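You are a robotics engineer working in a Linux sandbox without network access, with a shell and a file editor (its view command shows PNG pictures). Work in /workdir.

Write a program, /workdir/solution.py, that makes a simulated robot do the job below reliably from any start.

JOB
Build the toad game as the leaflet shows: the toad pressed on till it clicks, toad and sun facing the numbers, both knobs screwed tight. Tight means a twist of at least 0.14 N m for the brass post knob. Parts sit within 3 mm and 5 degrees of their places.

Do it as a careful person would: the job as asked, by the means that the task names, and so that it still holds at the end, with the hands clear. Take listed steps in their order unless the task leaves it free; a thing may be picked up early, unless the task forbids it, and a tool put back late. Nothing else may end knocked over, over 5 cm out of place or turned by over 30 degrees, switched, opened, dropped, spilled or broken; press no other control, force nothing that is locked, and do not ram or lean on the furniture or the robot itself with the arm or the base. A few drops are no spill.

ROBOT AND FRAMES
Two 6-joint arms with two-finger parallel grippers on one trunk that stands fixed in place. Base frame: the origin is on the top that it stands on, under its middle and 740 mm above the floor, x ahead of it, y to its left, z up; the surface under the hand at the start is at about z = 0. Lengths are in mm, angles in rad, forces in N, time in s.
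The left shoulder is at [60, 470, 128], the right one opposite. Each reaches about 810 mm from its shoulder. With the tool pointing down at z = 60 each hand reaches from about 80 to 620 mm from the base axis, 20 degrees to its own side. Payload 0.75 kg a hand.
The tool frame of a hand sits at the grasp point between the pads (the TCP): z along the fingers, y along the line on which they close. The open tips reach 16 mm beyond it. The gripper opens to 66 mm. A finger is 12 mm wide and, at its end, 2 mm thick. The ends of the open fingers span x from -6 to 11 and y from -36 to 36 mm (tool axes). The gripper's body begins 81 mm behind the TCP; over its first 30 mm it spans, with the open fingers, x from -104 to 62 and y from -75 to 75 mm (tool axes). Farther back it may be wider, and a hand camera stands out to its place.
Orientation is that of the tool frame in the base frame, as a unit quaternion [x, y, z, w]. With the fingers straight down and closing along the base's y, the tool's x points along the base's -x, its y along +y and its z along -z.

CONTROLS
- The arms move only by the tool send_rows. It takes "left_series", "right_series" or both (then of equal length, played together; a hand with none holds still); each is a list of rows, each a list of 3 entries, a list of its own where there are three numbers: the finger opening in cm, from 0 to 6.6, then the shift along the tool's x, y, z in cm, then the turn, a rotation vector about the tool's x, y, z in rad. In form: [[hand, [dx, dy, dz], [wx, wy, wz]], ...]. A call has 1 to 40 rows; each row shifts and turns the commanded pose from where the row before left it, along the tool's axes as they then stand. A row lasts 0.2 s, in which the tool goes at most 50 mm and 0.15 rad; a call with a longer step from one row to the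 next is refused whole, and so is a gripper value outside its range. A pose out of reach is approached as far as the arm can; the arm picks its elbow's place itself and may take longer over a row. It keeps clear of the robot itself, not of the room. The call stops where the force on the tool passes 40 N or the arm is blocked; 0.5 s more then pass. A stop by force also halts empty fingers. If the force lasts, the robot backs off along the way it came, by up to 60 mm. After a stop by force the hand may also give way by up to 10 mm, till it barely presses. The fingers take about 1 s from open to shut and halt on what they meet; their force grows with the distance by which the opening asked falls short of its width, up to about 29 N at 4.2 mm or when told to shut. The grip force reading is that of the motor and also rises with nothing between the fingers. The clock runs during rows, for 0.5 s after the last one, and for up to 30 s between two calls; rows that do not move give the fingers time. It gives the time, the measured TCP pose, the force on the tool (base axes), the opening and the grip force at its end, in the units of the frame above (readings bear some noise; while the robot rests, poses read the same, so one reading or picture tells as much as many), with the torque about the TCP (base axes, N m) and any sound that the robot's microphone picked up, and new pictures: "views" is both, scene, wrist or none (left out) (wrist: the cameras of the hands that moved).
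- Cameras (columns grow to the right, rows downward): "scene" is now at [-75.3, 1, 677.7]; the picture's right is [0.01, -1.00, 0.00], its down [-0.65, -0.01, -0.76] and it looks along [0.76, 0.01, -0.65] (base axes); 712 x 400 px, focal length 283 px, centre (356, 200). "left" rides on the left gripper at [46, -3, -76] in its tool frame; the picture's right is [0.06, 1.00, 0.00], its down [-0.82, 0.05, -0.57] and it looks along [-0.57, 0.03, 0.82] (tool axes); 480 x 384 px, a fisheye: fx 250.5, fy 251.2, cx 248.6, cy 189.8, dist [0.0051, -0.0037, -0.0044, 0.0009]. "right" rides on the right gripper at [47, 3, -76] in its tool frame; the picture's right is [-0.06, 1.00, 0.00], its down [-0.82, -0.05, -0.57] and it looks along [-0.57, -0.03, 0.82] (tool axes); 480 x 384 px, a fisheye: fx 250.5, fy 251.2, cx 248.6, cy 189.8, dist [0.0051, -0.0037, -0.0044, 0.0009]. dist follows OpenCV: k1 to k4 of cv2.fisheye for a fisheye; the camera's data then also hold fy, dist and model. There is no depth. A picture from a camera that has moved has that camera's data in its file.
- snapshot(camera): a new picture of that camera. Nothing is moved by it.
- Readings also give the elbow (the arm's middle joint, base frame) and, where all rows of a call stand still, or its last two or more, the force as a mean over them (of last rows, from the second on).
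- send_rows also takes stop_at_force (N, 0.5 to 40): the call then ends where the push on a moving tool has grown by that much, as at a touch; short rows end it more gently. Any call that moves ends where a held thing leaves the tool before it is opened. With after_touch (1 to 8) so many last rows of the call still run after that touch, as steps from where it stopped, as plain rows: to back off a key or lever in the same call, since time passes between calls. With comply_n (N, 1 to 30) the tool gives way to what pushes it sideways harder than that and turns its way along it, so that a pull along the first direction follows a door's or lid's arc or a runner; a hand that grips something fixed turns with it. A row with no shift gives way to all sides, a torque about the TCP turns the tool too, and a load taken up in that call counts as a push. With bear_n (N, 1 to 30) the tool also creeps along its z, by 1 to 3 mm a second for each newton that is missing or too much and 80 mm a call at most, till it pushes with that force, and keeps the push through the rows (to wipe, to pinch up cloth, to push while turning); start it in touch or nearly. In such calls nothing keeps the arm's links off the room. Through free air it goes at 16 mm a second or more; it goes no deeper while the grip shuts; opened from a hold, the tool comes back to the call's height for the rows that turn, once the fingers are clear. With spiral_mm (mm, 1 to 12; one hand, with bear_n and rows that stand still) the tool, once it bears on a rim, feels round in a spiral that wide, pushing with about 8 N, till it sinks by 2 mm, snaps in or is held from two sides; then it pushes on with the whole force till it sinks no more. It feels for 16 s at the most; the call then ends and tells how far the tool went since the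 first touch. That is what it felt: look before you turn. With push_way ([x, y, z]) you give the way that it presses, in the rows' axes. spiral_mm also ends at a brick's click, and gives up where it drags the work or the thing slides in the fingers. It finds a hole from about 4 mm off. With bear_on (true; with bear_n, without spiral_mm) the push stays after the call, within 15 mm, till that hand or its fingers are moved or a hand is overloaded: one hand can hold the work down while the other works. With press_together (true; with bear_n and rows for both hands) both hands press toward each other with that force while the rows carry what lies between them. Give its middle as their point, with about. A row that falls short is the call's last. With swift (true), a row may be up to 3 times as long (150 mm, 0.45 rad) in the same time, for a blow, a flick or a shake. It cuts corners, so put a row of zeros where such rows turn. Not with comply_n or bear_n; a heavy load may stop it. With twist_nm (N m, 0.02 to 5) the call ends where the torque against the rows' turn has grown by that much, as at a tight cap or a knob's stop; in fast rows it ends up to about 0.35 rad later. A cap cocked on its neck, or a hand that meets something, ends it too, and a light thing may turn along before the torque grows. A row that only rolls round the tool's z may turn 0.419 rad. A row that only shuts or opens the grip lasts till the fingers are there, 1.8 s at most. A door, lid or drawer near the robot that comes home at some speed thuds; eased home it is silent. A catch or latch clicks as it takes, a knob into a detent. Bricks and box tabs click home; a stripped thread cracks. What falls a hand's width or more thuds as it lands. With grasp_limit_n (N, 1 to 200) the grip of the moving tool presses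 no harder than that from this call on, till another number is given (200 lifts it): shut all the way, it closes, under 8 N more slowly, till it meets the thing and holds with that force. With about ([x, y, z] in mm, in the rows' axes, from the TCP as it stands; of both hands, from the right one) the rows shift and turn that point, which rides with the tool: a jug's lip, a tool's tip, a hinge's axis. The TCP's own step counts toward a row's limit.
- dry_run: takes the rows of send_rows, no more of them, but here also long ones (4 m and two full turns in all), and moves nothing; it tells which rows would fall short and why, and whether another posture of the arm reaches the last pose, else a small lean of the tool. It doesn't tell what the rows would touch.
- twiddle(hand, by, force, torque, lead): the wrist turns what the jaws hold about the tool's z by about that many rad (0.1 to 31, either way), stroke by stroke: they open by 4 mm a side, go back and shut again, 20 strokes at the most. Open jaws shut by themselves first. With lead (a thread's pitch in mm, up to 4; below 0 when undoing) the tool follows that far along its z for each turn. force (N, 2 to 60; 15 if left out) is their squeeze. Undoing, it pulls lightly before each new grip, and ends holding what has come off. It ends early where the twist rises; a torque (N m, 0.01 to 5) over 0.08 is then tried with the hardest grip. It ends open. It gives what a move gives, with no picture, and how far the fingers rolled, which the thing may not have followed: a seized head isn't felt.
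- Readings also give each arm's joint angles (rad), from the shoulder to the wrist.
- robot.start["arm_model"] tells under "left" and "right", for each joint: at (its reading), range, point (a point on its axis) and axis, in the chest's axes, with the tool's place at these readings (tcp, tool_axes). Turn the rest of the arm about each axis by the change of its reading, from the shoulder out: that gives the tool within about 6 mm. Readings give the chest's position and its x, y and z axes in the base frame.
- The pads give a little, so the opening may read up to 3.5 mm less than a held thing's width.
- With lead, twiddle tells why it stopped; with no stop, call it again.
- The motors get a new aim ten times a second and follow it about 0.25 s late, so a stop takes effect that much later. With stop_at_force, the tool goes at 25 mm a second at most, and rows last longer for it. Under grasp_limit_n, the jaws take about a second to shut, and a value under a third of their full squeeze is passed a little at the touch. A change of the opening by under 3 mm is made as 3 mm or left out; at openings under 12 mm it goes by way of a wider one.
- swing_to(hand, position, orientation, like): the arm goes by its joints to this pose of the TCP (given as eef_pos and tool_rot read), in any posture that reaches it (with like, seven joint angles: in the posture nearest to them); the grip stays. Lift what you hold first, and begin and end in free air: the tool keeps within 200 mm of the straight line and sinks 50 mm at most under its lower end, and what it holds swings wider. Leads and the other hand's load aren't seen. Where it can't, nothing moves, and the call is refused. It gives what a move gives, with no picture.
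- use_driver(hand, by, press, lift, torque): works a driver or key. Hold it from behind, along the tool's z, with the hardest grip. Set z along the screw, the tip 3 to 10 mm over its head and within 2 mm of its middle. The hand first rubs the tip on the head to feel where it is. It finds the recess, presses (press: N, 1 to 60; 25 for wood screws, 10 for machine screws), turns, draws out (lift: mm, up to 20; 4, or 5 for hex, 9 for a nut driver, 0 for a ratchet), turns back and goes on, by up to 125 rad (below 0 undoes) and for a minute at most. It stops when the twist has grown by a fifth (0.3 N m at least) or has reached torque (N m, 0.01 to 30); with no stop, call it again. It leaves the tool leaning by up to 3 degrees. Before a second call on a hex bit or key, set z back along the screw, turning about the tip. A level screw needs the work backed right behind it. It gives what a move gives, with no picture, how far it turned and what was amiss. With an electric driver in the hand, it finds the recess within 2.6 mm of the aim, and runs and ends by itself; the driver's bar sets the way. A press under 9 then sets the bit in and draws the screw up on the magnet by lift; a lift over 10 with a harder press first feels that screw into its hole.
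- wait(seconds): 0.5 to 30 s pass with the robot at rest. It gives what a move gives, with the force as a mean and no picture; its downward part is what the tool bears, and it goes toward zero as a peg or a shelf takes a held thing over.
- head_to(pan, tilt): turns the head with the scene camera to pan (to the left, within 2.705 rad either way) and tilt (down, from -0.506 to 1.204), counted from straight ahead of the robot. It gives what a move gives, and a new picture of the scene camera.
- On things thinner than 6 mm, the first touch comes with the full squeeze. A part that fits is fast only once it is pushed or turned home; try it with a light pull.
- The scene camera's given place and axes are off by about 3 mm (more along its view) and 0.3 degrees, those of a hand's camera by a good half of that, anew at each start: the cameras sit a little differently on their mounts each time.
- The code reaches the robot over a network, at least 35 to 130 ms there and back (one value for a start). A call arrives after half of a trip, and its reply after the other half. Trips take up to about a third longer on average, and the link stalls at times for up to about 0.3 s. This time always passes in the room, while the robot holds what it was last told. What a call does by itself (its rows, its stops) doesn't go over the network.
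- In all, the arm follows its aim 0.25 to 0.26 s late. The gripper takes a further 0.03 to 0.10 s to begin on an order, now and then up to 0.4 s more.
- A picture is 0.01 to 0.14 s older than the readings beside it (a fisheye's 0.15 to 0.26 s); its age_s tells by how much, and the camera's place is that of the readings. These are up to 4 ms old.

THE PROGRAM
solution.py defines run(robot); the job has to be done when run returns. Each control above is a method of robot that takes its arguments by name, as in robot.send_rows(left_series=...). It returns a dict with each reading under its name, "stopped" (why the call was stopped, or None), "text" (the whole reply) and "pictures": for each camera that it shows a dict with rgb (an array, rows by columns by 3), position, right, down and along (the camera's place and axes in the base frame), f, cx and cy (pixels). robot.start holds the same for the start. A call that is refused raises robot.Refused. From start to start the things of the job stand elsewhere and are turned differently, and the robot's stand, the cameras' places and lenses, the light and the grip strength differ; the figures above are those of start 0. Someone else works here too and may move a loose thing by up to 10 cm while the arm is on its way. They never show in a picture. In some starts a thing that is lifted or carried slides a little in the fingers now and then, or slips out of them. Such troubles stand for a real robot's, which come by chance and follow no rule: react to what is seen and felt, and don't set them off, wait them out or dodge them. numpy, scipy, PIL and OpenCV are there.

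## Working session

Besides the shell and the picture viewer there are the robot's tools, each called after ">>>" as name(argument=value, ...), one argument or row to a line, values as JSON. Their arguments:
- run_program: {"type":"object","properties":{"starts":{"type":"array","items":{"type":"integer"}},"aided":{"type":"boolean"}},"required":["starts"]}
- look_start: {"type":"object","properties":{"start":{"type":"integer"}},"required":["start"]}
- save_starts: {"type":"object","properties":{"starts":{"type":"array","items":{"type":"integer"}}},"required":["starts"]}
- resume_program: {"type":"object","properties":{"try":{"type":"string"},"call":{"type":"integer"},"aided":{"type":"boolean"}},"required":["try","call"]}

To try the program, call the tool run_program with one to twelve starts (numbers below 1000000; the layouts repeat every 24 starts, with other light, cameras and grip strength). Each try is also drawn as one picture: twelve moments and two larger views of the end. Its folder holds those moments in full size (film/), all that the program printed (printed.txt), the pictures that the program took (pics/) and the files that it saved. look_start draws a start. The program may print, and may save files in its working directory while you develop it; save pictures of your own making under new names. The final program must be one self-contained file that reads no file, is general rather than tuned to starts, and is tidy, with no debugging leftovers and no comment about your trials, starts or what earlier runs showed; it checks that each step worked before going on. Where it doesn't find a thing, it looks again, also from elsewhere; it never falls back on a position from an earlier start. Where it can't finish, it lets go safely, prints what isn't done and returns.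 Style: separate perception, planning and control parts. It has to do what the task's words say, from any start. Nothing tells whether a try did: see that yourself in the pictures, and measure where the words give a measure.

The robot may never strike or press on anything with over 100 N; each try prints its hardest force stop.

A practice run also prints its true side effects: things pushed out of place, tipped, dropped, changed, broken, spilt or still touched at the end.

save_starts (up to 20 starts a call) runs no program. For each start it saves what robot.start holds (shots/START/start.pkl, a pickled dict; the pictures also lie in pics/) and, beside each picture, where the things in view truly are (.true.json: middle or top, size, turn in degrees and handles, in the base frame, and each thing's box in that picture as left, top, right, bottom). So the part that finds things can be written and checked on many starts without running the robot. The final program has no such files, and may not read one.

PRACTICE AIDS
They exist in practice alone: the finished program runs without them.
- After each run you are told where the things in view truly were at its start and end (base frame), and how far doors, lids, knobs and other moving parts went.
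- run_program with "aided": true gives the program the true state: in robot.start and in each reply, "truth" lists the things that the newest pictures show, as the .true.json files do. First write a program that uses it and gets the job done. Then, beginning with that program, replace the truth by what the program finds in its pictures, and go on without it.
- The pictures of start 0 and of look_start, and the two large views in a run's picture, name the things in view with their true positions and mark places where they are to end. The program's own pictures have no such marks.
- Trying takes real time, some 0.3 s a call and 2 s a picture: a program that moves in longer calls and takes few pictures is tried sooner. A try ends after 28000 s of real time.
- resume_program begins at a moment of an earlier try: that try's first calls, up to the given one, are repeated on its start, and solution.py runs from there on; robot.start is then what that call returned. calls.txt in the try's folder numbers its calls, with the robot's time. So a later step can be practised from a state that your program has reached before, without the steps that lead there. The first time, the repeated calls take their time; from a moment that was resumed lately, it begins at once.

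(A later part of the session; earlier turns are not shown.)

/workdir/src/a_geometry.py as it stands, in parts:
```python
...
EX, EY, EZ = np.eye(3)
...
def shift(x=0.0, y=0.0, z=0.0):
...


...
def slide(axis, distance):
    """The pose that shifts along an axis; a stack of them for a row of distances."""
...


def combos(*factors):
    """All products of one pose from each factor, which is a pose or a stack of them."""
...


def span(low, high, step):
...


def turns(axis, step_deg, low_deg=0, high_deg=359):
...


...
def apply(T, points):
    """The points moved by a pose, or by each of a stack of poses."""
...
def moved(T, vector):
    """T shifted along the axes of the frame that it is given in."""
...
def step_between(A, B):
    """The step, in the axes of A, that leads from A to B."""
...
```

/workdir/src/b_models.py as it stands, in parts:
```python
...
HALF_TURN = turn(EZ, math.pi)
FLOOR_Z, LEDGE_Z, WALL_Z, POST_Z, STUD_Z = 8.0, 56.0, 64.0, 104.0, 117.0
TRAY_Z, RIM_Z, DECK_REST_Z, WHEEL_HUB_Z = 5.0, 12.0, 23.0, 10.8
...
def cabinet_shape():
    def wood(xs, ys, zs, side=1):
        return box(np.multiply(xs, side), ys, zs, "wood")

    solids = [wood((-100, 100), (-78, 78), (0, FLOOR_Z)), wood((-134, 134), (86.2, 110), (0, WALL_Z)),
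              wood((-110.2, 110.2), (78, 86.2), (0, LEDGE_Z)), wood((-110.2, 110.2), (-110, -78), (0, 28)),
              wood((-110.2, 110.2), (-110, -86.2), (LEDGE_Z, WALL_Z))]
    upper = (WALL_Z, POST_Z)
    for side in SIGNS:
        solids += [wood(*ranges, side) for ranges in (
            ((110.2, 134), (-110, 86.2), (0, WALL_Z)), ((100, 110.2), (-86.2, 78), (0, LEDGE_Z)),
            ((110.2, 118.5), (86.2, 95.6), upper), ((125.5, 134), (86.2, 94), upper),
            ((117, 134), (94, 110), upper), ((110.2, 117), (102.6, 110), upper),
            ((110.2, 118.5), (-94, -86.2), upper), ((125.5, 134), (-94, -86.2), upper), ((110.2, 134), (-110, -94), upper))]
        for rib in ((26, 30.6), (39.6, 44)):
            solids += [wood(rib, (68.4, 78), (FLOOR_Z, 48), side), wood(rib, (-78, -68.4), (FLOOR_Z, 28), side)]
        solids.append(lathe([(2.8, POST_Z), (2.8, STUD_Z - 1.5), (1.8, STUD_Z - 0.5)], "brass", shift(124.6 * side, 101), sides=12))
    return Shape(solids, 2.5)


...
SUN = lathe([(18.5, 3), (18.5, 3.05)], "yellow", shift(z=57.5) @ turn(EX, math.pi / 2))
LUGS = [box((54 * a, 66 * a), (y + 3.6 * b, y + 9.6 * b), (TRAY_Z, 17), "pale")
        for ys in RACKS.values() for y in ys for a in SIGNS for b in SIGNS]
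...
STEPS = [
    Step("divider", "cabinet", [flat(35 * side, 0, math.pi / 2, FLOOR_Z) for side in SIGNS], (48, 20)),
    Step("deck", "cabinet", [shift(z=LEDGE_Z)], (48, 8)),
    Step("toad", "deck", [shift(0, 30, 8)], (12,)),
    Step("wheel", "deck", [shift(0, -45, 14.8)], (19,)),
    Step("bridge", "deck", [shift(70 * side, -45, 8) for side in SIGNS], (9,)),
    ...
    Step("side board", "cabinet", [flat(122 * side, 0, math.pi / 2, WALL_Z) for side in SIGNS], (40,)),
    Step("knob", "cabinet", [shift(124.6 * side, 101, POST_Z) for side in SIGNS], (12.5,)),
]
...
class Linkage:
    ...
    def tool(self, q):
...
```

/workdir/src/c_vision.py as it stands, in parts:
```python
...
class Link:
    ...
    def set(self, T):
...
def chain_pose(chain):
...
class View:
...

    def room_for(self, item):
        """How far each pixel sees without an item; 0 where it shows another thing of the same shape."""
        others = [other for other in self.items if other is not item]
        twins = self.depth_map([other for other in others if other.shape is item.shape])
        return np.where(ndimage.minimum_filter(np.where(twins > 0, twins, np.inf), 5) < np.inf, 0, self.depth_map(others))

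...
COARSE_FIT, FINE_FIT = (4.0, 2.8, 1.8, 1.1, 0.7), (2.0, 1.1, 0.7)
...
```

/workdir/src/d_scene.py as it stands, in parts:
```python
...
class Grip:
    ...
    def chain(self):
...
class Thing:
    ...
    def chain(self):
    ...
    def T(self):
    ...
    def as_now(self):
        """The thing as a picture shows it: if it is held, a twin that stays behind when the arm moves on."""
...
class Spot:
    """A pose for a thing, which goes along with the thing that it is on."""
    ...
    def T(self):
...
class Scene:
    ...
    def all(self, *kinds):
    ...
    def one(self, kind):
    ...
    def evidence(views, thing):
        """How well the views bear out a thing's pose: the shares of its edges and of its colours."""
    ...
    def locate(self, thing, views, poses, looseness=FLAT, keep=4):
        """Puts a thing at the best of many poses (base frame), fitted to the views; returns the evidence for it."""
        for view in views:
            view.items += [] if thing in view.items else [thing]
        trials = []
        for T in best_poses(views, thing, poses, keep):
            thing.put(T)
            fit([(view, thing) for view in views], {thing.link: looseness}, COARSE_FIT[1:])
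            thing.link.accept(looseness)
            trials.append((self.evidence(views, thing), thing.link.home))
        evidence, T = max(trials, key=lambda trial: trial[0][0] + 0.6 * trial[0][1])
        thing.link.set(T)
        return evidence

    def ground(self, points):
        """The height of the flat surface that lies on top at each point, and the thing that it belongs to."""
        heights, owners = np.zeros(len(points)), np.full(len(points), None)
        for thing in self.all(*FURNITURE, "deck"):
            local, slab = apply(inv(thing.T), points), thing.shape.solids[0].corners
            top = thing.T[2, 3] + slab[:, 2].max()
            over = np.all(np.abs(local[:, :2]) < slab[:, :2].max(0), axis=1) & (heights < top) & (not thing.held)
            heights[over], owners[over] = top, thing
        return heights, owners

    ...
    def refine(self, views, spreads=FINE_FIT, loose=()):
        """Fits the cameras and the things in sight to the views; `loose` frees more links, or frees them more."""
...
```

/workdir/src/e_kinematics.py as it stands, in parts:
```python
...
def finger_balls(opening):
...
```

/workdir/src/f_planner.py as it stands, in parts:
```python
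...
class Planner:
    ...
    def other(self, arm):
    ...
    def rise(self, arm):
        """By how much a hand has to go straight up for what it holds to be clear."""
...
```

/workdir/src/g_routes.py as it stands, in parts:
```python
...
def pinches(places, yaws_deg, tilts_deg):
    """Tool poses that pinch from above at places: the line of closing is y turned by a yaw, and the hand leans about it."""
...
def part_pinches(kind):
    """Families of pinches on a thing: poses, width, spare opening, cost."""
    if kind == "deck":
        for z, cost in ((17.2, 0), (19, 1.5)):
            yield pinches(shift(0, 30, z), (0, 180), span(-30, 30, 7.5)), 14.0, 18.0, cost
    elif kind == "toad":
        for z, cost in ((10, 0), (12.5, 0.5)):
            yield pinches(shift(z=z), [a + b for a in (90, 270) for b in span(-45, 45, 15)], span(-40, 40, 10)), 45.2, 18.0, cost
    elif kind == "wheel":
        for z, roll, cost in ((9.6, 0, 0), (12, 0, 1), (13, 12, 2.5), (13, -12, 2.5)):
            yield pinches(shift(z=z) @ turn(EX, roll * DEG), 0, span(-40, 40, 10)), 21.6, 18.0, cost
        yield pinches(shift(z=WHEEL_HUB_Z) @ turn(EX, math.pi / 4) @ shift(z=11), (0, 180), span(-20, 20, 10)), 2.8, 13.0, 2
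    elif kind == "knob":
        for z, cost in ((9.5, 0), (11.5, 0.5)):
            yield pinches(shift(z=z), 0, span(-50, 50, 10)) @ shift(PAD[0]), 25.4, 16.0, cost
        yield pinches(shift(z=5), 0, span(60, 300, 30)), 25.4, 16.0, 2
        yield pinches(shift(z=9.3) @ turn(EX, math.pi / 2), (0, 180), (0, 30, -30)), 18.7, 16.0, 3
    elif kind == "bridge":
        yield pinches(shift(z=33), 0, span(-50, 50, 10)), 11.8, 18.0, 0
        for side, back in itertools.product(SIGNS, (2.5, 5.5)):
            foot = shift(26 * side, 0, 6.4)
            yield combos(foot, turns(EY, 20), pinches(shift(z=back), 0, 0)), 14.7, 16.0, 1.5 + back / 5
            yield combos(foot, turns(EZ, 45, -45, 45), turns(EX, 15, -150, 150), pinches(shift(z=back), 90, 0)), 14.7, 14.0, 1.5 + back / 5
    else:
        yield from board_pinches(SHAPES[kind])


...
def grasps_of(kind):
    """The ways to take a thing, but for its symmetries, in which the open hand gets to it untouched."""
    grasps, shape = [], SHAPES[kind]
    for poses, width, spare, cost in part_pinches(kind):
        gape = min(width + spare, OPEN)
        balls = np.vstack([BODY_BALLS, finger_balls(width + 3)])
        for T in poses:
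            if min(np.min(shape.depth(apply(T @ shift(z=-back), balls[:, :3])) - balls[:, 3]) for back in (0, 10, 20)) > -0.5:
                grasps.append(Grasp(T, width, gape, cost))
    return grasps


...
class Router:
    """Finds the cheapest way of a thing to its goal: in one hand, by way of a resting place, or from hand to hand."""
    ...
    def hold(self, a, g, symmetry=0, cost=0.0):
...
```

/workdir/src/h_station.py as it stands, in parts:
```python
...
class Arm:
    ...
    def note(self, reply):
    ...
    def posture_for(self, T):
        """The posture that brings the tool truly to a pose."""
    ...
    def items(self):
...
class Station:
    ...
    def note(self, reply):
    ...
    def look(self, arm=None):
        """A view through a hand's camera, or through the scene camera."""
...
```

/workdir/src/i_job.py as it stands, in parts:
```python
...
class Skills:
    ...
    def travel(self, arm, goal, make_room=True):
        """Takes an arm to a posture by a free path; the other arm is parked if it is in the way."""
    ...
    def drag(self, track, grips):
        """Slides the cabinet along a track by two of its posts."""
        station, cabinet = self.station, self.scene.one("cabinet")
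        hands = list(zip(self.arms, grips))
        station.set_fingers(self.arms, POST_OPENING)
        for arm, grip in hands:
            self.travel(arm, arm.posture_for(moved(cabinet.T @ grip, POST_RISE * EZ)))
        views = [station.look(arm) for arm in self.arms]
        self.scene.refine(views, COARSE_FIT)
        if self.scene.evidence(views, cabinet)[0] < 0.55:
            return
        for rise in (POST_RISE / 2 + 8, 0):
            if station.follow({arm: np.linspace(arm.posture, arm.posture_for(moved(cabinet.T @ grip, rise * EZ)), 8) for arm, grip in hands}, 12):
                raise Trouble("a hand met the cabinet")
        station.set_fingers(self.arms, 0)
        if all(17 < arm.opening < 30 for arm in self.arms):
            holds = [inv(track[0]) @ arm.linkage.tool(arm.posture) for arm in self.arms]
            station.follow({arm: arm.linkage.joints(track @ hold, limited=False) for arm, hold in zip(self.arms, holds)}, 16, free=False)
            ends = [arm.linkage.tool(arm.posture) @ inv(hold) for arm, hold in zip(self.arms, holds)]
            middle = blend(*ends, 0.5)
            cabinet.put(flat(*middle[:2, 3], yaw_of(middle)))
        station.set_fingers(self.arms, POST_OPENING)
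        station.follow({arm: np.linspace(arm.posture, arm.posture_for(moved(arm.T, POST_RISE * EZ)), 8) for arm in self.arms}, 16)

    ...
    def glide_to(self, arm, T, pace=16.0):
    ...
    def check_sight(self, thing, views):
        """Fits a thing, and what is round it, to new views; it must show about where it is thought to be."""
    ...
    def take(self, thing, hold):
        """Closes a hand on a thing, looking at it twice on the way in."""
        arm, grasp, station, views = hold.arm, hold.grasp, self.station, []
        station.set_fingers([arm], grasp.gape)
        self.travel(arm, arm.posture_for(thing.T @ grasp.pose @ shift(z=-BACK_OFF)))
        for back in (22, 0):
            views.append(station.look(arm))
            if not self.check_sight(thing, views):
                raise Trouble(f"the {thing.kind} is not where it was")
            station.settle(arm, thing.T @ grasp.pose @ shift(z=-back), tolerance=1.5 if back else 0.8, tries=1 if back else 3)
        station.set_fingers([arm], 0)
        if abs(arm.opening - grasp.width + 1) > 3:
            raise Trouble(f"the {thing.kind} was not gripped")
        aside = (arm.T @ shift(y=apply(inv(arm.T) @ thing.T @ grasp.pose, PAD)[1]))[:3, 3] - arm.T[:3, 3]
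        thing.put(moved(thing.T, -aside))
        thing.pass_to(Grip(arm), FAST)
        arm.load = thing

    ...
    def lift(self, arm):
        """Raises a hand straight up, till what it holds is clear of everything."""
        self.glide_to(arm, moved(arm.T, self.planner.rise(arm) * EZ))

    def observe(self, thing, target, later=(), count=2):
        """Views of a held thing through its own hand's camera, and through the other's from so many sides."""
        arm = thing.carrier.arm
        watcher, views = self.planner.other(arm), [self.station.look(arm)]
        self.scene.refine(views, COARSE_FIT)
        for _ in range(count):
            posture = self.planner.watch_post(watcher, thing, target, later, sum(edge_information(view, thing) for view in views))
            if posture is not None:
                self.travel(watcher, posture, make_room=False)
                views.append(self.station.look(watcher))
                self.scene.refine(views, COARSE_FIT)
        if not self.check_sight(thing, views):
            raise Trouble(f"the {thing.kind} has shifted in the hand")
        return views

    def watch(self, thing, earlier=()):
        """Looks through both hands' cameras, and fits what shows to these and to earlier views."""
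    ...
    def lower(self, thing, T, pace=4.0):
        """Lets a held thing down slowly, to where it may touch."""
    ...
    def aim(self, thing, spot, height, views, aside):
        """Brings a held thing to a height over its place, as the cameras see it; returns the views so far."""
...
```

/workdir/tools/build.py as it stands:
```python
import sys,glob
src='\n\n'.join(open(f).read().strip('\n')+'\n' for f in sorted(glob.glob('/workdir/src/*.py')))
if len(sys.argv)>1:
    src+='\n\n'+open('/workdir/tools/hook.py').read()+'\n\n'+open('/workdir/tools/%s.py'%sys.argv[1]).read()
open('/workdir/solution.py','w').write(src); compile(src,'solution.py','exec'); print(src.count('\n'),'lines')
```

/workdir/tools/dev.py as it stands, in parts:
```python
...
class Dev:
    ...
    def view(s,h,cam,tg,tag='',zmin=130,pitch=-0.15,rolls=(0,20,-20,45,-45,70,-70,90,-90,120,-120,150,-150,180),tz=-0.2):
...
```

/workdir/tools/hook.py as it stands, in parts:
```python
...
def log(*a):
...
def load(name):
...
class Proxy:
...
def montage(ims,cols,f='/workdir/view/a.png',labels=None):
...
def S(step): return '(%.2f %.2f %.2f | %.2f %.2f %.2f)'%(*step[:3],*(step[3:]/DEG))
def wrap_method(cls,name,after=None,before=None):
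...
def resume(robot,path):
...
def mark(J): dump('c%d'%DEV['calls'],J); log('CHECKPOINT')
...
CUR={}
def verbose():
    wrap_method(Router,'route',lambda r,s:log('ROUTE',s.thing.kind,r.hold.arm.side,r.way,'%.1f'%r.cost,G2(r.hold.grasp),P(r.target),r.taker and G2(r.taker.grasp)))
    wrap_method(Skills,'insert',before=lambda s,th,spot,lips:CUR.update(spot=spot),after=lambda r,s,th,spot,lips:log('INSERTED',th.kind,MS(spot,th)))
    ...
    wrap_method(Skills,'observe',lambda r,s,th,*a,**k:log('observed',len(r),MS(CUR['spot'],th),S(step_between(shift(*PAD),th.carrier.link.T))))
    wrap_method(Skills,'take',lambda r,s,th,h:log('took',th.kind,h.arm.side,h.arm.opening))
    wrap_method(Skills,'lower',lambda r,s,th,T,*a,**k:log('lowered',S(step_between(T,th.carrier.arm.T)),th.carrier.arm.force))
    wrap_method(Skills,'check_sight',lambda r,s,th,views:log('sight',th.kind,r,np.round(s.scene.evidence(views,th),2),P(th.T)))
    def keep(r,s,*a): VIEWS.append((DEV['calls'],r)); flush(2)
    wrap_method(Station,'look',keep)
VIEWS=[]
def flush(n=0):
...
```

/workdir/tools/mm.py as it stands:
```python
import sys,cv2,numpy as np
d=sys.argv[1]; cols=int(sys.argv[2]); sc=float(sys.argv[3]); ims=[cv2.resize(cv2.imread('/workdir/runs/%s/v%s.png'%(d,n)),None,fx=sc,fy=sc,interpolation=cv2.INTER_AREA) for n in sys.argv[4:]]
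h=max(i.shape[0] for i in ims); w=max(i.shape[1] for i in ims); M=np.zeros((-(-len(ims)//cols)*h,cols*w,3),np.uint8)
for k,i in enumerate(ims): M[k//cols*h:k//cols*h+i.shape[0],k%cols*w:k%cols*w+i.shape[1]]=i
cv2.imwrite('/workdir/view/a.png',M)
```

```bash
cd /workdir; tail -n +17 runs/020_start0/log.txt
```

```text
[95 208 0] ROUTE divider left hand over 11.2 pad[45  0 34] lean30 w6 (398.1 -0.5 178.5 | -20.8 -0.4 85.5) pad[ 0  0 34] lean30 w6
[100 221 11] sight divider True [0.92 0.19] (539.3 293.4 5.0 | 0.0 0.0 83.5)
[103 223 14] sight divider True [0.95 0.39] (538.6 298.5 5.0 | 0.0 -0.0 81.3)
[107 228 18] took divider left 4.8
[113 240 31] sight divider True [0.9  0.96] (395.5 -1.0 182.5 | -21.3 -0.2 85.3)
[116 243 36] sight divider True [0.89 0.97] (396.1 -0.2 183.8 | -21.7 -0.0 85.5)
[120 248 42] took divider right 4.8
[123 252 47] ROUTE divider right fit 2.6 pad[-3  0 28] lean29 w5 (433.0 -19.9 8.0 | 0.0 -0.0 0.4) None
[132 267 66] sight divider True [0.83 0.91] (432.8 -15.8 73.3 | -0.3 0.5 -0.1)
[132 267 66] observed 3 x -0.0..0.0 y 4.0..5.0 z 64.6..66.0 (0.18 0.02 -2.44 | 0.59 0.68 -0.31)
[139 273 74] watch x -0.5..-0.4 y -0.4..-0.3 z 49.0..49.3 | x -0.4..-0.4 y -0.5..-0.3 z 49.0..49.3 [0.94 0.88]
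[140 275 77] lowered (1.56 -0.90 2.21 | -0.15 0.15 -0.19) [0.5 1.1 2.6]
[144 277 82] watch x -0.3..-0.3 y -1.2..-0.5 z 38.1..38.5 | x -0.1..-0.1 y -0.3..-0.3 z 37.3..37.5 [0.93 0.88]
[151 283 91] watch x 0.2..0.3 y 0.7..1.7 z 24.5..24.5 | x -0.1..-0.1 y 0.7..1.5 z 24.8..24.8 [0.91 0.88]
[158 288 101] watch x -0.5..-0.5 y -1.1..0.4 z 21.9..22.7 | x -0.0..0.0 y -0.9..0.3 z 22.7..22.8 [0.85 0.86]
[159 290 104] lowered (0.62 0.30 0.41 | 0.24 -0.29 -0.01) [0.4 0.8 2.3]
[163 292 108] watch x -0.2..-0.1 y 0.0..0.3 z 11.9..12.8 | x 0.3..0.3 y 0.1..0.1 z 10.2..12.6 [0.9  0.86]
[164 294 111] lowered (-1.50 1.17 -3.08 | -0.09 -0.57 -0.17) [-0.9  2.2 11.4]
[170 299 117] watch x 0.1..0.1 y 0.9..1.4 z 0.2..1.7 | x -0.4..-0.4 y -0.2..-0.0 z 0.2..0.9 [0.87 0.81]
[170 299 117] INSERTED divider x -0.4..-0.4 y -0.2..-0.0 z 0.2..0.9
[170 299 117] CHECKPOINT
[170 299 117] ROUTE deck right fit 3.2 pad[ 0 30 17] lean15 w14 (434.3 14.8 56.0 | -0.0 0.0 90.5) None
[174 306 123] sight deck True [0.91 0.99] (433.3 -280.6 23.0 | -0.0 -0.0 89.6)
[177 309 126] sight deck True [0.91 0.99] (432.2 -281.2 23.0 | 0.0 0.0 89.6)
[181 313 130] took deck right 13.6
[192 339 171] sight deck True [0.9  0.96] (433.7 15.6 115.0 | 0.1 0.7 90.6)
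[192 339 171] observed 3 x 0.2..1.0 y -0.2..0.9 z 57.5..60.4 (-0.54 0.08 -0.04 | 0.26 0.08 0.09)
[199 345 183] watch x 0.2..0.5 y 0.1..0.4 z 47.9..49.0 | x 1.8..2.1 y -0.1..0.3 z 50.7..51.3 [0.9  0.97]
[206 351 194] watch x -0.8..-0.3 y -0.3..0.4 z 48.6..49.8 | x 0.1..0.3 y 0.1..0.4 z 48.6..49.6 [0.88 0.97]
[207 353 198] lowered (-1.11 -0.57 2.16 | 0.31 -0.09 0.16) [10.4 13.3  0.1]
[211 355 204] watch x -0.7..-0.5 y 0.6..0.8 z 37.8..39.1 | x 0.0..0.4 y 0.2..0.7 z 38.2..39.4 [0.92 0.97]
[218 361 217] watch x -0.1..0.3 y 0.4..0.9 z 9.1..10.3 | x 0.9..1.2 y -0.7..-0.3 z 11.0..11.6 [0.87 0.95]
[223 364 225] watch x -0.1..0.2 y -0.3..0.1 z 11.3..11.8 | x 0.4..0.6 y -1.0..-0.8 z 11.9..12.8 [0.86 0.95]
[230 370 236] watch x -0.9..-0.8 y 0.8..0.9 z 8.6..10.3 | x 0.1..0.2 y -0.0..0.1 z 9.4..10.5 [0.87 0.95]
[231 372 241] lowered (2.17 1.32 -4.80 | -0.39 0.23 -0.16) [ 7.5 10.3  0.8]
[235 374 248] watch x 0.9..1.1 y -1.6..-1.3 z 5.4..7.5 | x 1.1..1.6 y -2.5..-1.9 z 4.5..9.4 [0.88 0.93]
[243 381 260] watch x 0.1..0.6 y 0.8..1.4 z 9.4..10.7 | x 0.8..1.3 y 0.5..1.1 z 10.4..11.9 [0.88 0.94]
[250 386 270] watch x 0.7..0.9 y -0.4..-0.1 z 11.0..12.4 | x 1.1..1.2 y -0.6..-0.4 z 10.5..12.0 [0.88 0.93]
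[257 391 281] watch x -1.1..-0.6 y -0.3..0.3 z 8.0..10.4 | x 0.3..0.7 y -0.2..0.3 z 8.2..9.7 [0.85 0.95]
[258 393 284] lowered (0.83 0.05 -0.45 | -0.17 -0.06 -0.16) [ 8.1 11.  -0.6]
[262 396 289] watch x 0.5..0.9 y -0.3..0.1 z 1.3..2.2 | x 0.6..0.8 y -0.7..-0.4 z 1.1..1.7 [0.9  0.95]
[263 397 291] lowered (1.01 0.45 -3.11 | -0.14 0.13 -0.00) [ 8.4 11.3  0.9]
[269 402 297] watch x 0.1..0.2 y -0.6..-0.5 z 0.4..1.3 | x -0.4..-0.1 y -0.6..-0.3 z 0.1..1.1 [0.9  0.97]
[269 402 297] INSERTED deck x -0.4..-0.1 y -0.6..-0.3 z 0.1..1.1
[269 402 297] CHECKPOINT
```

```bash
cd /workdir; python3 -c "
import json
d=json.load(open('shots/0/pics/000_scene.true.json'))
print(d.keys())
for t in d['things']: print({k:v for k,v in t.items() if k!='box'})
"; ls runs/020_start0/film
```

```text
dict_keys(['time_s', 'things'])
{'name': 'toad game cabinet', 'centre': [525.0, 2.0, 59.0], 'size': [268.0, 220.0, 117.0], 'yaw': 90.0, 'tilt': 0, 'foot_top_z': [0.0, 117.0]}
{'name': 'cream sun board', 'centre': [357.0, 319.0, 58.0], 'size': [232.0, 6.0, 106.0], 'yaw': 83.0, 'tilt': 0, 'foot_top_z': [5.0, 111.0]}
{'name': 'red side board', 'centre': [402.0, 314.0, 32.0], 'size': [186.0, 6.0, 54.0], 'yaw': 83.0, 'tilt': 0, 'foot_top_z': [5.0, 59.0]}
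{'name': 'red side board', 'centre': [448.0, 309.0, 32.0], 'size': [186.0, 6.0, 54.0], 'yaw': 83.0, 'tilt': 0, 'foot_top_z': [5.0, 59.0]}
{'name': 'pale divider', 'centre': [494.0, 303.0, 28.0], 'size': [154.0, 6.0, 46.0], 'yaw': 83.0, 'tilt': 0, 'foot_top_z': [5.0, 51.0]}
{'name': 'pale divider', 'centre': [539.0, 298.0, 28.0], 'size': [154.0, 6.0, 46.0], 'yaw': 83.0, 'tilt': 0, 'foot_top_z': [5.0, 51.0]}
{'name': 'green deck', 'centre': [433.0, -282.0, 40.0], 'size': [218.0, 170.0, 34.0], 'yaw': 89.0, 'tilt': 0, 'foot_top_z': [23.0, 57.0]}
{'name': 'yellow paddle wheel', 'centre': [578.0, -283.0, 16.0], 'size': [62.0, 22.0, 22.0], 'yaw': 89.0, 'tilt': 0, 'foot_top_z': [5.0, 27.0]}
{'name': 'chrome bridge', 'centre': [585.0, 232.0, 23.0], 'size': [67.0, 15.0, 37.0], 'yaw': 83.0, 'tilt': 0, 'foot_top_z': [5.0, 42.0]}
{'name': 'chrome bridge', 'centre': [627.0, 351.0, 22.0], 'size': [67.0, 15.0, 37.0], 'yaw': -53.0, 'tilt': 6, 'foot_top_z': [0.0, 43.0]}
{'name': 'brass toad', 'centre': [582.0, -202.0, 34.0], 'size': [46.0, 52.0, 57.0], 'yaw': 89.0, 'tilt': 0, 'foot_top_z': [5.0, 62.0]}
{'name': 'brass post knob', 'centre': [498.0, -455.0, 9.0], 'size': [27.0, 27.0, 18.0], 'yaw': 142.0, 'tilt': 0, 'foot_top_z': [0.0, 19.0]}
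{'name': 'brass post knob', 'centre': [621.0, -445.0, 9.0], 'size': [27.0, 27.0, 18.0], 'yaw': -131.0, 'tilt': 0, 'foot_top_z': [0.0, 19.0]}
{'name': 'toad game leaflet', 'centre': [171.0, 116.0, 133.0], 'size': [420.0, 193.0, 265.0], 'yaw': 94.0, 'tilt': 0, 'foot_top_z': [0.0, 265.0]}
{'name': 'grey parts tray', 'centre': [483.0, -283.0, 12.0], 'size': [260.0, 300.0, 23.0], 'yaw': 89.0, 'tilt': 0, 'foot_top_z': [0.0, 23.0]}
{'name': 'grey parts tray', 'centre': [478.0, 305.0, 10.0], 'size': [260.0, 300.0, 19.0], 'yaw': 83.0, 'tilt': 0, 'foot_top_z': [0.0, 19.0]}
00_207s.png
01_220s.png
02_233s.png
03_246s.png
04_263s.png
05_277s.png
06_308s.png
07_325s.png
08_343s.png
09_362s.png
10_382s.png
11_402s.png
```

View /workdir/runs/020_start0/film.png

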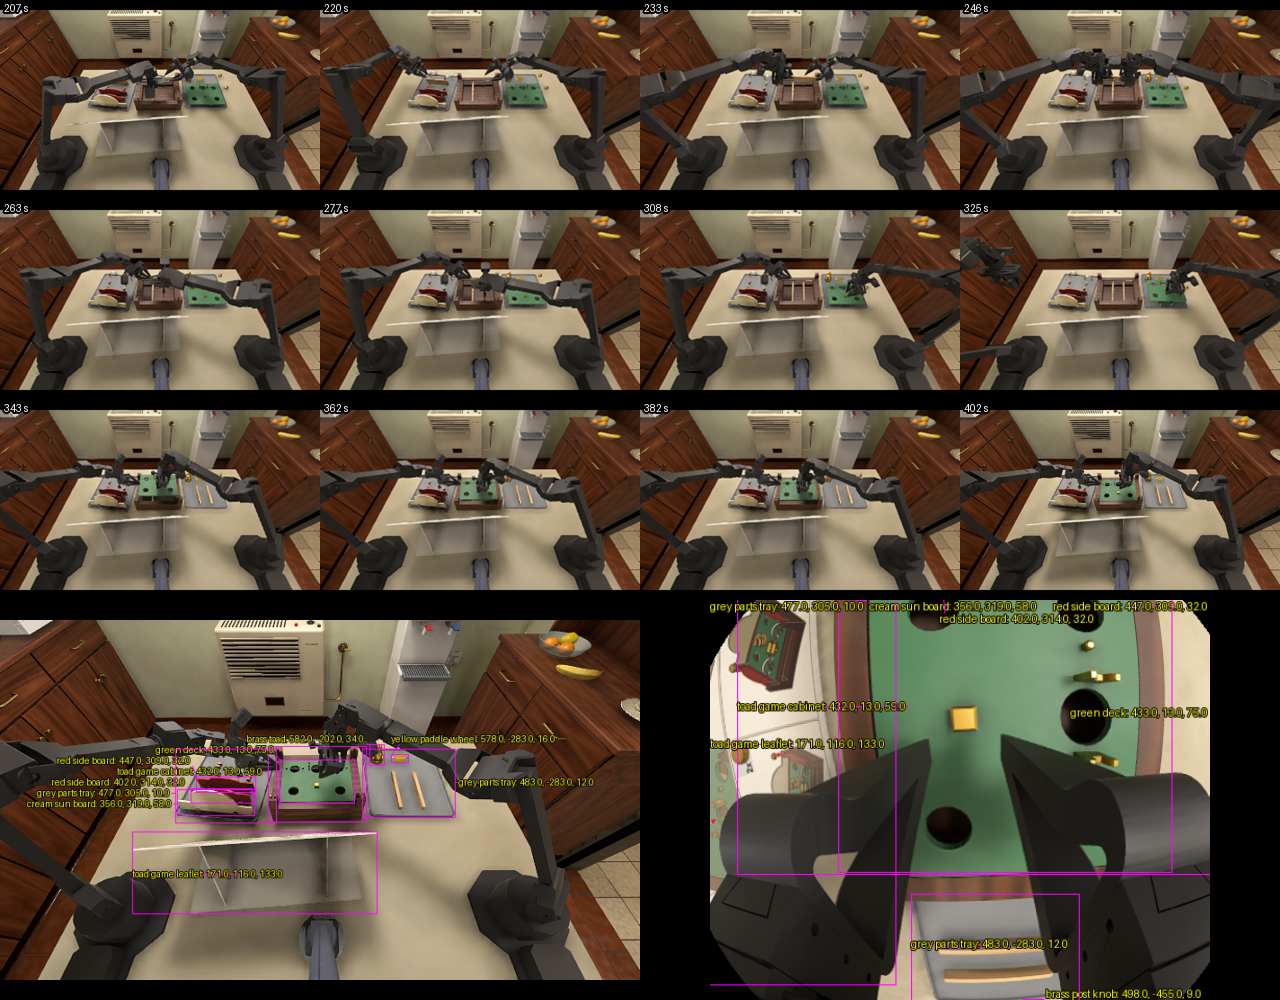

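```bash
cd /workdir; cat > tools/t20.py <<'E'
exec(open('/workdir/tools/mv.py').read())
J=load('/workdir/runs/018_start0/c115'); th,place,views=J.dev; cab=J.scene.one('cabinet')
import glob
ims=[]
for n in ('123','132'):
    im=cv2.imread('/workdir/runs/018_start0/v%s.png'%n); ims.append(cv2.resize(im[100:280,130:290],None,fx=4,fy=4,interpolation=cv2.INTER_CUBIC))
montage(ims,2)
E
python3 tools/t20.py; cat tools/m3.py; ls runs/020_start0/v*.png | wc -l
```

```text
src=open('/workdir/tools/m2.py').read().split("if __name__")[0]; exec(src)
masks={h:cv2.dilate(m,np.ones((9,9),np.uint8)) for h,m in masks.items()}
for v,T,l in zip(V,pickle.load(open('view/cabposes.pkl','rb')),L): v.chain[0].T=T; v.items[0].tag=1; v.blind=masks[l['cam']]
L2=[l for l in pickle.load(open('runs/006_start22/log.pkl','rb'))]
for i in (2,9,10,12,5):
    l=L2[i]; p=Picture(l['pic']); v=View(p,[Link(p.reported,20,5)],[Item(sh,[C])],masks[l['cam']]); v.items[0].tag=1
    if i in (2,10,12,9): print(i,rot_search(v,v.chain[0]),rotvec(v.T@inv(p.reported))/DEG); V.append(v)
if len(sys.argv)>1: P.update(eval('dict(%s)'%sys.argv[1]))
free=[k for k in P if k not in ('X',)]
bundle(V,cab,P,free,[1.5,1.5,1.2,1,1,0.8,0.8,0.7,0.7,0.7])
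json.dump(P,open('view/cabp.json','w')); pickle.dump([v.T for v in V[:24]],open('view/cabposes.pkl','wb'))
def around(v,p,w=80,s=6):
    u=v.pixels(apply(C.T,[p]))[0]; return draw(v,s,roi=(u[0]-w/2,u[1]-w/2,w,w))
montage([around(V[3],(122,-98,90)),around(V[15],(122,98,90)),around(V[15],(-122,98,90)),around(V[18],(-122,-98,80)),around(V[15],(33,-75,20)),around(V[8],(33,75,30)),around(V[16],(122,98,90)),around(V[4],(122,98,100)),around(V[20],(33,75,30)),around(V[24],(-122,0,50),160,3),around(V[26],(122,0,50),160,3),around(V[27],(120,0,40),160,3)],4)
48
```

View /workdir/view/a.png

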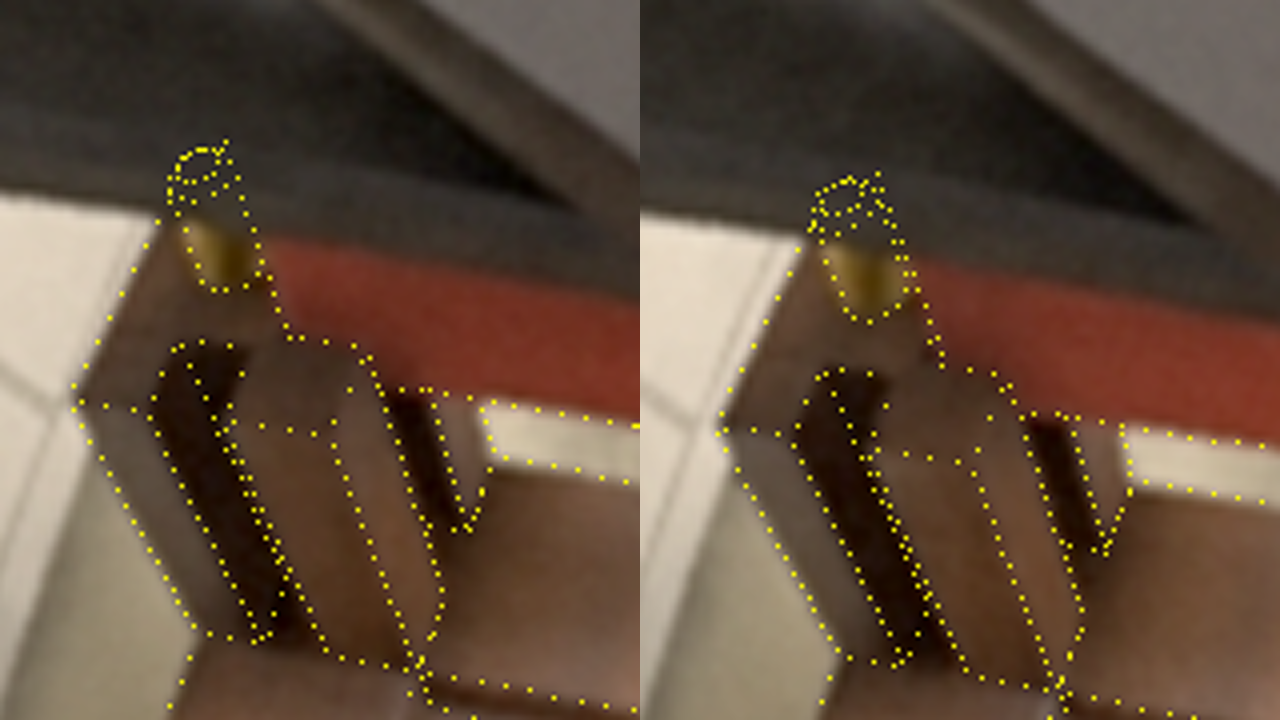

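```bash
cd /workdir; python3 - <<'E'
p='src/b_models.py'; s=open(p).read()
s=s.replace("= 8.0, 56.0, 64.0, 104.0, 117.0","= 10.0, 58.0, 66.0, 106.0, 117.0")
s=s.replace("(-110, -78), (0, 28))","(-110, -78), (0, 30))").replace("(FLOOR_Z, 48), side)","(FLOOR_Z, 50), side)").replace("(FLOOR_Z, 28), side)","(FLOOR_Z, 30), side)")
s=s.replace("(12.5,)),","(11,)),").replace("(TRAY_Z, 17), \"pale\")","(TRAY_Z, 19), \"pale\")")
open(p,'w').write(s)
p='tools/hook.py'; s=open(p).read()
s=s.replace("def keep(r,s,*a): VIEWS.append((DEV['calls'],r)); flush(2)","def keep(r,s,*a): VIEWS.append((DEV['calls'],r)); flush(3)")
open(p,'w').write(s)
E
cat > tools/x_fit.py <<'E'
verbose()
@guarded
def run(robot):
    J=resume(robot,'020_start0/c269'); sc=J.scene; st=J.station
    for t in sc.all('divider','deck'): t.link.set(shift(z=2)@t.link.T)
    th=sc.one('toad'); step=STEPS[2]; base=sc.one('deck')
    route=Router(J.planner,th,base.T@step.places[0],12).route(); spot=CUR['spot']=Spot(base,route.target); arm=route.hold.arm
    J.take(th,route.hold); J.lift(arm)
    J.travel(arm,arm.posture_for(spot.tool(th,27)))
    views=J.observe(th,apply(spot.T,(0,0,17)),[arm.posture_for(spot.tool(th,0))])
    views=J.aim(th,spot,15,views,np.zeros(3)); J.dev=(th,spot); mark(J)
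    J.lower(th,spot.tool(th,5)); J.watch(th)
    J.lower(th,spot.tool(th,-3)); J.watch(th); mark(J)
    z=arm.T.copy()
    for f in (10,20,30):
        r=st.note(st.robot.send_rows(**{arm.side+'_series':[[0,[0,0,0],[0,0,0]]]*10},bear_n=f,push_way=(-arm.T[2,:3]).tolist())); log(f,r['text']); log(S(step_between(z,arm.T))); J.watch(th)
E
python3 tools/build.py x_fit
```

```text
2265 lines
```

>>> resume_program(
  try="020_start0",
  call=269,
)

```text
start 0: the program crashed; ended at 417 s after 10 calls; force stops 0; side effects: sapo toad is still touched; picture: runs/021_start0/film.png
truly, at the start (base frame, mm): toad game cabinet middle [525.0, 2.0, 59.0], turned 90.0 degrees; cream sun board middle [357.0, 319.0, 58.0], turned 83.0 degrees; red side board middle [402.0, 314.0, 32.0], turned 83.0 degrees; red side board middle [448.0, 309.0, 32.0], turned 83.0 degrees; pale divider middle [494.0, 303.0, 28.0], turned 83.0 degrees; pale divider middle [539.0, 298.0, 28.0], turned 83.0 degrees; green deck middle [433.0, -282.0, 40.0], turned 89.0 degrees; yellow paddle wheel middle [578.0, -283.0, 16.0], turned 89.0 degrees; chrome bridge middle [585.0, 232.0, 23.0], turned 83.0 degrees; chrome bridge middle [627.0, 351.0, 22.0], turned -53.0 degrees; brass toad middle [582.0, -202.0, 34.0], turned 89.0 degrees; brass post knob middle [498.0, -455.0, 9.0], turned 142.0 degrees; brass post knob middle [621.0, -445.0, 9.0], turned -131.0 degrees; toad game leaflet middle [171.0, 116.0, 133.0], turned 94.0 degrees; grey parts tray middle [483.0, -283.0, 12.0], turned 89.0 degrees; grey parts tray middle [478.0, 305.0, 10.0], turned 83.0 degrees
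truly, at the end (base frame, mm): toad game cabinet middle [432.0, 13.0, 59.0], turned 91.0 degrees; cream sun board middle [356.0, 319.0, 58.0], turned 83.0 degrees; red side board middle [402.0, 314.0, 32.0], turned 83.0 degrees; red side board middle [447.0, 309.0, 32.0], turned 83.0 degrees; pale divider middle [431.0, 48.0, 33.0], turned -179.0 degrees; pale divider middle [432.0, -22.0, 33.0], turned 1.0 degrees; green deck middle [433.0, 13.0, 75.0], turned 91.0 degrees; yellow paddle wheel middle [578.0, -283.0, 16.0], turned 89.0 degrees; chrome bridge middle [584.0, 232.0, 23.0], turned 83.0 degrees; brass toad middle [585.0, -203.0, 35.0], turned 101.0 degrees; brass post knob middle [498.0, -455.0, 9.0], turned 142.0 degrees; brass post knob middle [621.0, -445.0, 9.0], turned -131.0 degrees; grey parts tray middle [483.0, -282.0, 12.0], turned 89.0 degrees; toad game leaflet middle [171.0, 116.0, 133.0], turned 94.0 degrees; grey parts tray middle [477.0, 305.0, 10.0], turned 83.0 degrees
Traceback (most recent call last):
  File "solution.py", line 2244, in run
    try: f(robot)
         ~^^^^^^^
  File "solution.py", line 2257, in run
    J.take(th,route.hold); J.lift(arm)
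    ~~~~~~^^^^^^^^^^^^^^^
  File "solution.py", line 2200, in g
    r=f(*a,**k)
  File "solution.py", line 2009, in take
    raise Trouble(f"the {thing.kind} was not gripped")
<run_path>.Trouble: the toad was not gripped
```

```bash
cd /workdir; cat runs/021_start0/log.txt | grep -v "^left_\|^chest\|^head\|joint\|elbow"
```

```text
[269 402 260] ROUTE toad right fit 3.3 pad[ 0  0 10] lean20 w45 (404.2 15.1 66.5 | -0.2 0.1 90.8) None
[273 410 267] sight toad True [0.7  0.93] (579.6 -201.1 5.0 | 0.0 -0.0 91.8)
[276 413 271] sight toad True [0.7  0.95] (580.0 -200.2 5.0 | 0.0 -0.0 90.9)
[279 417 276] Traceback (most recent call last):
  File "solution.py", line 2244, in run
    try: f(robot)
         ~^^^^^^^
  File "solution.py", line 2257, in run
    J.take(th,route.hold); J.lift(arm)
    ~~~~~~^^^^^^^^^^^^^^^
  File "solution.py", line 2200, in g
    r=f(*a,**k)
  File "solution.py", line 2009, in take
    raise Trouble(f"the {thing.kind} was not gripped")
<run_path>.Trouble: the toad was not gripped
```

```bash
cd /workdir; tail -5 runs/021_start0/calls.txt; python3 tools/mm.py 021_start0 2 0.8 273 276; python3 -c "
import cv2,numpy as np
a=cv2.imread('view/a.png'); b=cv2.imread('runs/021_start0/film.png')[600:,640:]; b=cv2.resize(b,None,fx=1.5,fy=1.5)
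M=np.zeros((a.shape[0]+b.shape[0],a.shape[1],3),np.uint8); M[:a.shape[0]]=a; M[a.shape[0]:,:b.shape[1]]=b; cv2.imwrite('view/a.png',M)"
```

```text
275 412.6 s wait
276 412.6 s snapshot
277 414.4 s send_rows
278 415.1 s send_rows
279 416.8 s send_rows
```

View /workdir/view/a.png

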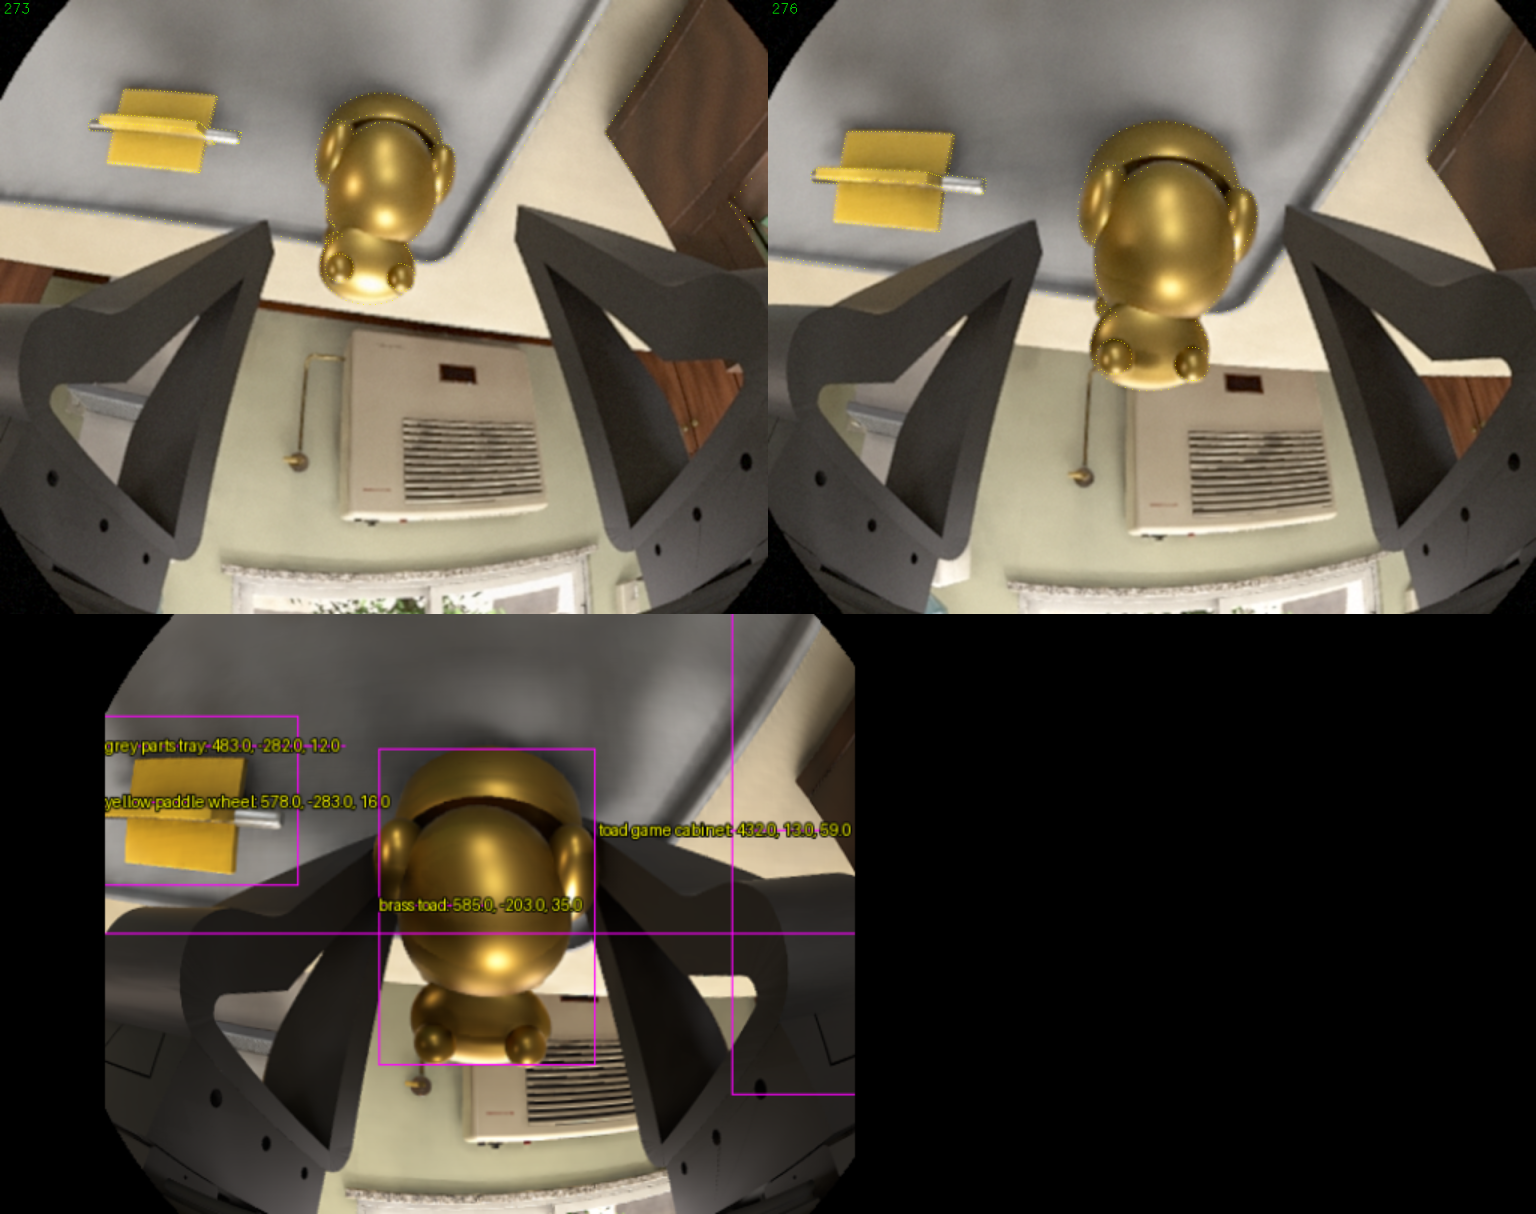

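```bash
cd /workdir; python3 - <<'E'
p='src/c_vision.py'; s=open(p).read()
s=s.replace('''    def room_for(self, item):
        """How far each pixel sees without an item; 0 where it shows another thing of the same shape."""
        others = [other for other in self.items if other is not item]
''','''    def others(self, item):
        return [other for other in self.items if other.chain[-1] is not item.chain[-1]]

    def room_for(self, item):
        """How far each pixel sees without an item; 0 where it shows another thing of the same shape."""
        others = self.others(item)
''')
open(p,'w').write(s)
p='src/d_scene.py'; s=open(p).read()
s=s.replace("            view.items += [] if thing in view.items else [thing]\n","            view.items = view.others(thing) + [thing.as_now()]\n")
s=s.replace('''    def ground(self, points):''','''    def find_in_hand(self, thing, views):
        """Finds a thing that may have slid or turned in the fingers."""
        spins = turns(EZ, 7, -28, 28) if thing.kind == "toad" else np.eye(4)
        slides = combos(slide(EX, span(-12, 12, 3)), slide(EZ, span(-9, 15, 3)), turns(EY, 3, -30, 30))
        self.locate(thing, views, combos(chain_pose(thing.carrier.chain), slides, thing.link.T, spins), (1.5, 2.0))

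    def ground(self, points):''')
open(p,'w').write(s)
p='src/g_routes.py'; s=open(p).read()
s=s.replace('''            yield pinches(shift(z=z), [a + b for a in (90, 270) for b in span(-45, 45, 15)], span(-40, 40, 10)), 45.2, 18.0, cost''',
'''            for skew in (0, 12, -12, 24, -24):
                yield pinches(shift(z=z), (90 + skew, 270 + skew), span(-40, 40, 10)), 45.2, 20.0, cost + abs(skew) / 8''')
s=s.replace("finger_balls(width + 3)])","finger_balls(width + (8 if kind == \"toad\" else 3))])")
open(p,'w').write(s)
p='src/i_job.py'; s=open(p).read()
s=s.replace('''        self.scene.refine(views, COARSE_FIT)
        edges, colours = self.scene.evidence(views, thing)
''','''        self.scene.refine(views, COARSE_FIT)
        if thing.held and self.scene.evidence(views, thing)[0] < 0.75:
            self.scene.find_in_hand(thing, views)
            self.scene.refine(views)
        edges, colours = self.scene.evidence(views, thing)
''')
s=s.replace("if abs(arm.opening - grasp.width + 1) > 3:","if not 0.7 * grasp.width - 1.2 < arm.opening < grasp.width + 7:")
s=s.replace('''        self.glide_to(arm, moved(arm.T, self.planner.rise(arm) * EZ))
''','''        self.glide_to(arm, moved(arm.T, self.planner.rise(arm) * EZ))
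        self.check_sight(arm.load, [self.station.look(arm)])
''')
s=s.replace('''        watcher, views = self.planner.other(arm), [self.station.look(arm)]
        self.scene.refine(views, COARSE_FIT)
''','''        watcher, views = self.planner.other(arm), [self.station.look(arm)]
        self.check_sight(thing, views)
''')
open(p,'w').write(s)
p='tools/hook.py'; s=open(p).read()
s=s.replace("    def keep(r","    wrap_method(Scene,'find_in_hand',before=lambda s,th,v:CUR.update(ih=th.in_hand),after=lambda r,s,th,v:log('in hand',S(step_between(CUR['ih'],th.in_hand))))\n    wrap_method(Station,'set_fingers',lambda r,s,arms,o:log('fingers',o,[a.opening for a in arms]) if o==0 else 0)\n    def keep(r")
s=s.replace("    wrap_method(Skills,'take',lambda r,s,th,h:log('took',th.kind,h.arm.side,h.arm.opening))\n","")
open(p,'w').write(s)
E
python3 tools/build.py x_fit
```

```text
2280 lines
```

>>> resume_program(
  try="020_start0",
  call=269,
)

```text
start 0: the program ran to its end; ended at 480 s after 67 calls; force stops 0; side effects: sapo deck is still touched; sapo toad is still touched; picture: runs/022_start0/film.png
truly, at the start (base frame, mm): toad game cabinet middle [525.0, 2.0, 59.0], turned 90.0 degrees; cream sun board middle [357.0, 319.0, 58.0], turned 83.0 degrees; red side board middle [402.0, 314.0, 32.0], turned 83.0 degrees; red side board middle [448.0, 309.0, 32.0], turned 83.0 degrees; pale divider middle [494.0, 303.0, 28.0], turned 83.0 degrees; pale divider middle [539.0, 298.0, 28.0], turned 83.0 degrees; green deck middle [433.0, -282.0, 40.0], turned 89.0 degrees; yellow paddle wheel middle [578.0, -283.0, 16.0], turned 89.0 degrees; chrome bridge middle [585.0, 232.0, 23.0], turned 83.0 degrees; chrome bridge middle [627.0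, 351.0, 22.0], turned -53.0 degrees; brass toad middle [582.0, -202.0, 34.0], turned 89.0 degrees; brass post knob middle [498.0, -455.0, 9.0], turned 142.0 degrees; brass post knob middle [621.0, -445.0, 9.0], turned -131.0 degrees; toad game leaflet middle [171.0, 116.0, 133.0], turned 94.0 degrees; grey parts tray middle [483.0, -283.0, 12.0], turned 89.0 degrees; grey parts tray middle [478.0, 305.0, 10.0], turned 83.0 degrees
truly, at the end (base frame, mm): toad game cabinet middle [432.0, 13.0, 59.0], turned 91.0 degrees; cream sun board middle [356.0, 319.0, 58.0], turned 83.0 degrees; red side board middle [402.0, 314.0, 32.0], turned 83.0 degrees; red side board middle [447.0, 309.0, 32.0], turned 83.0 degrees; pale divider middle [432.0, -21.0, 33.0], turned 1.0 degrees; green deck middle [433.0, 14.0, 75.0], turned 91.0 degrees; yellow paddle wheel middle [578.0, -283.0, 16.0], turned 89.0 degrees; chrome bridge middle [584.0, 232.0, 23.0], turned 83.0 degrees; chrome bridge middle [626.0, 351.0, 22.0], turned -52.0 degrees; brass toad middle [407.0, 14.0, 95.0], turned 90.0 degrees; brass post knob middle [498.0, -455.0, 9.0], turned 142.0 degrees; brass post knob middle [621.0, -445.0, 9.0], turned -131.0 degrees; toad game leaflet middle [171.0, 116.0, 133.0], turned 94.0 degrees; grey parts tray middle [477.0, 305.0, 10.0], turned 83.0 degrees; grey parts tray middle [483.0, -283.0, 12.0], turned 89.0 degrees
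```

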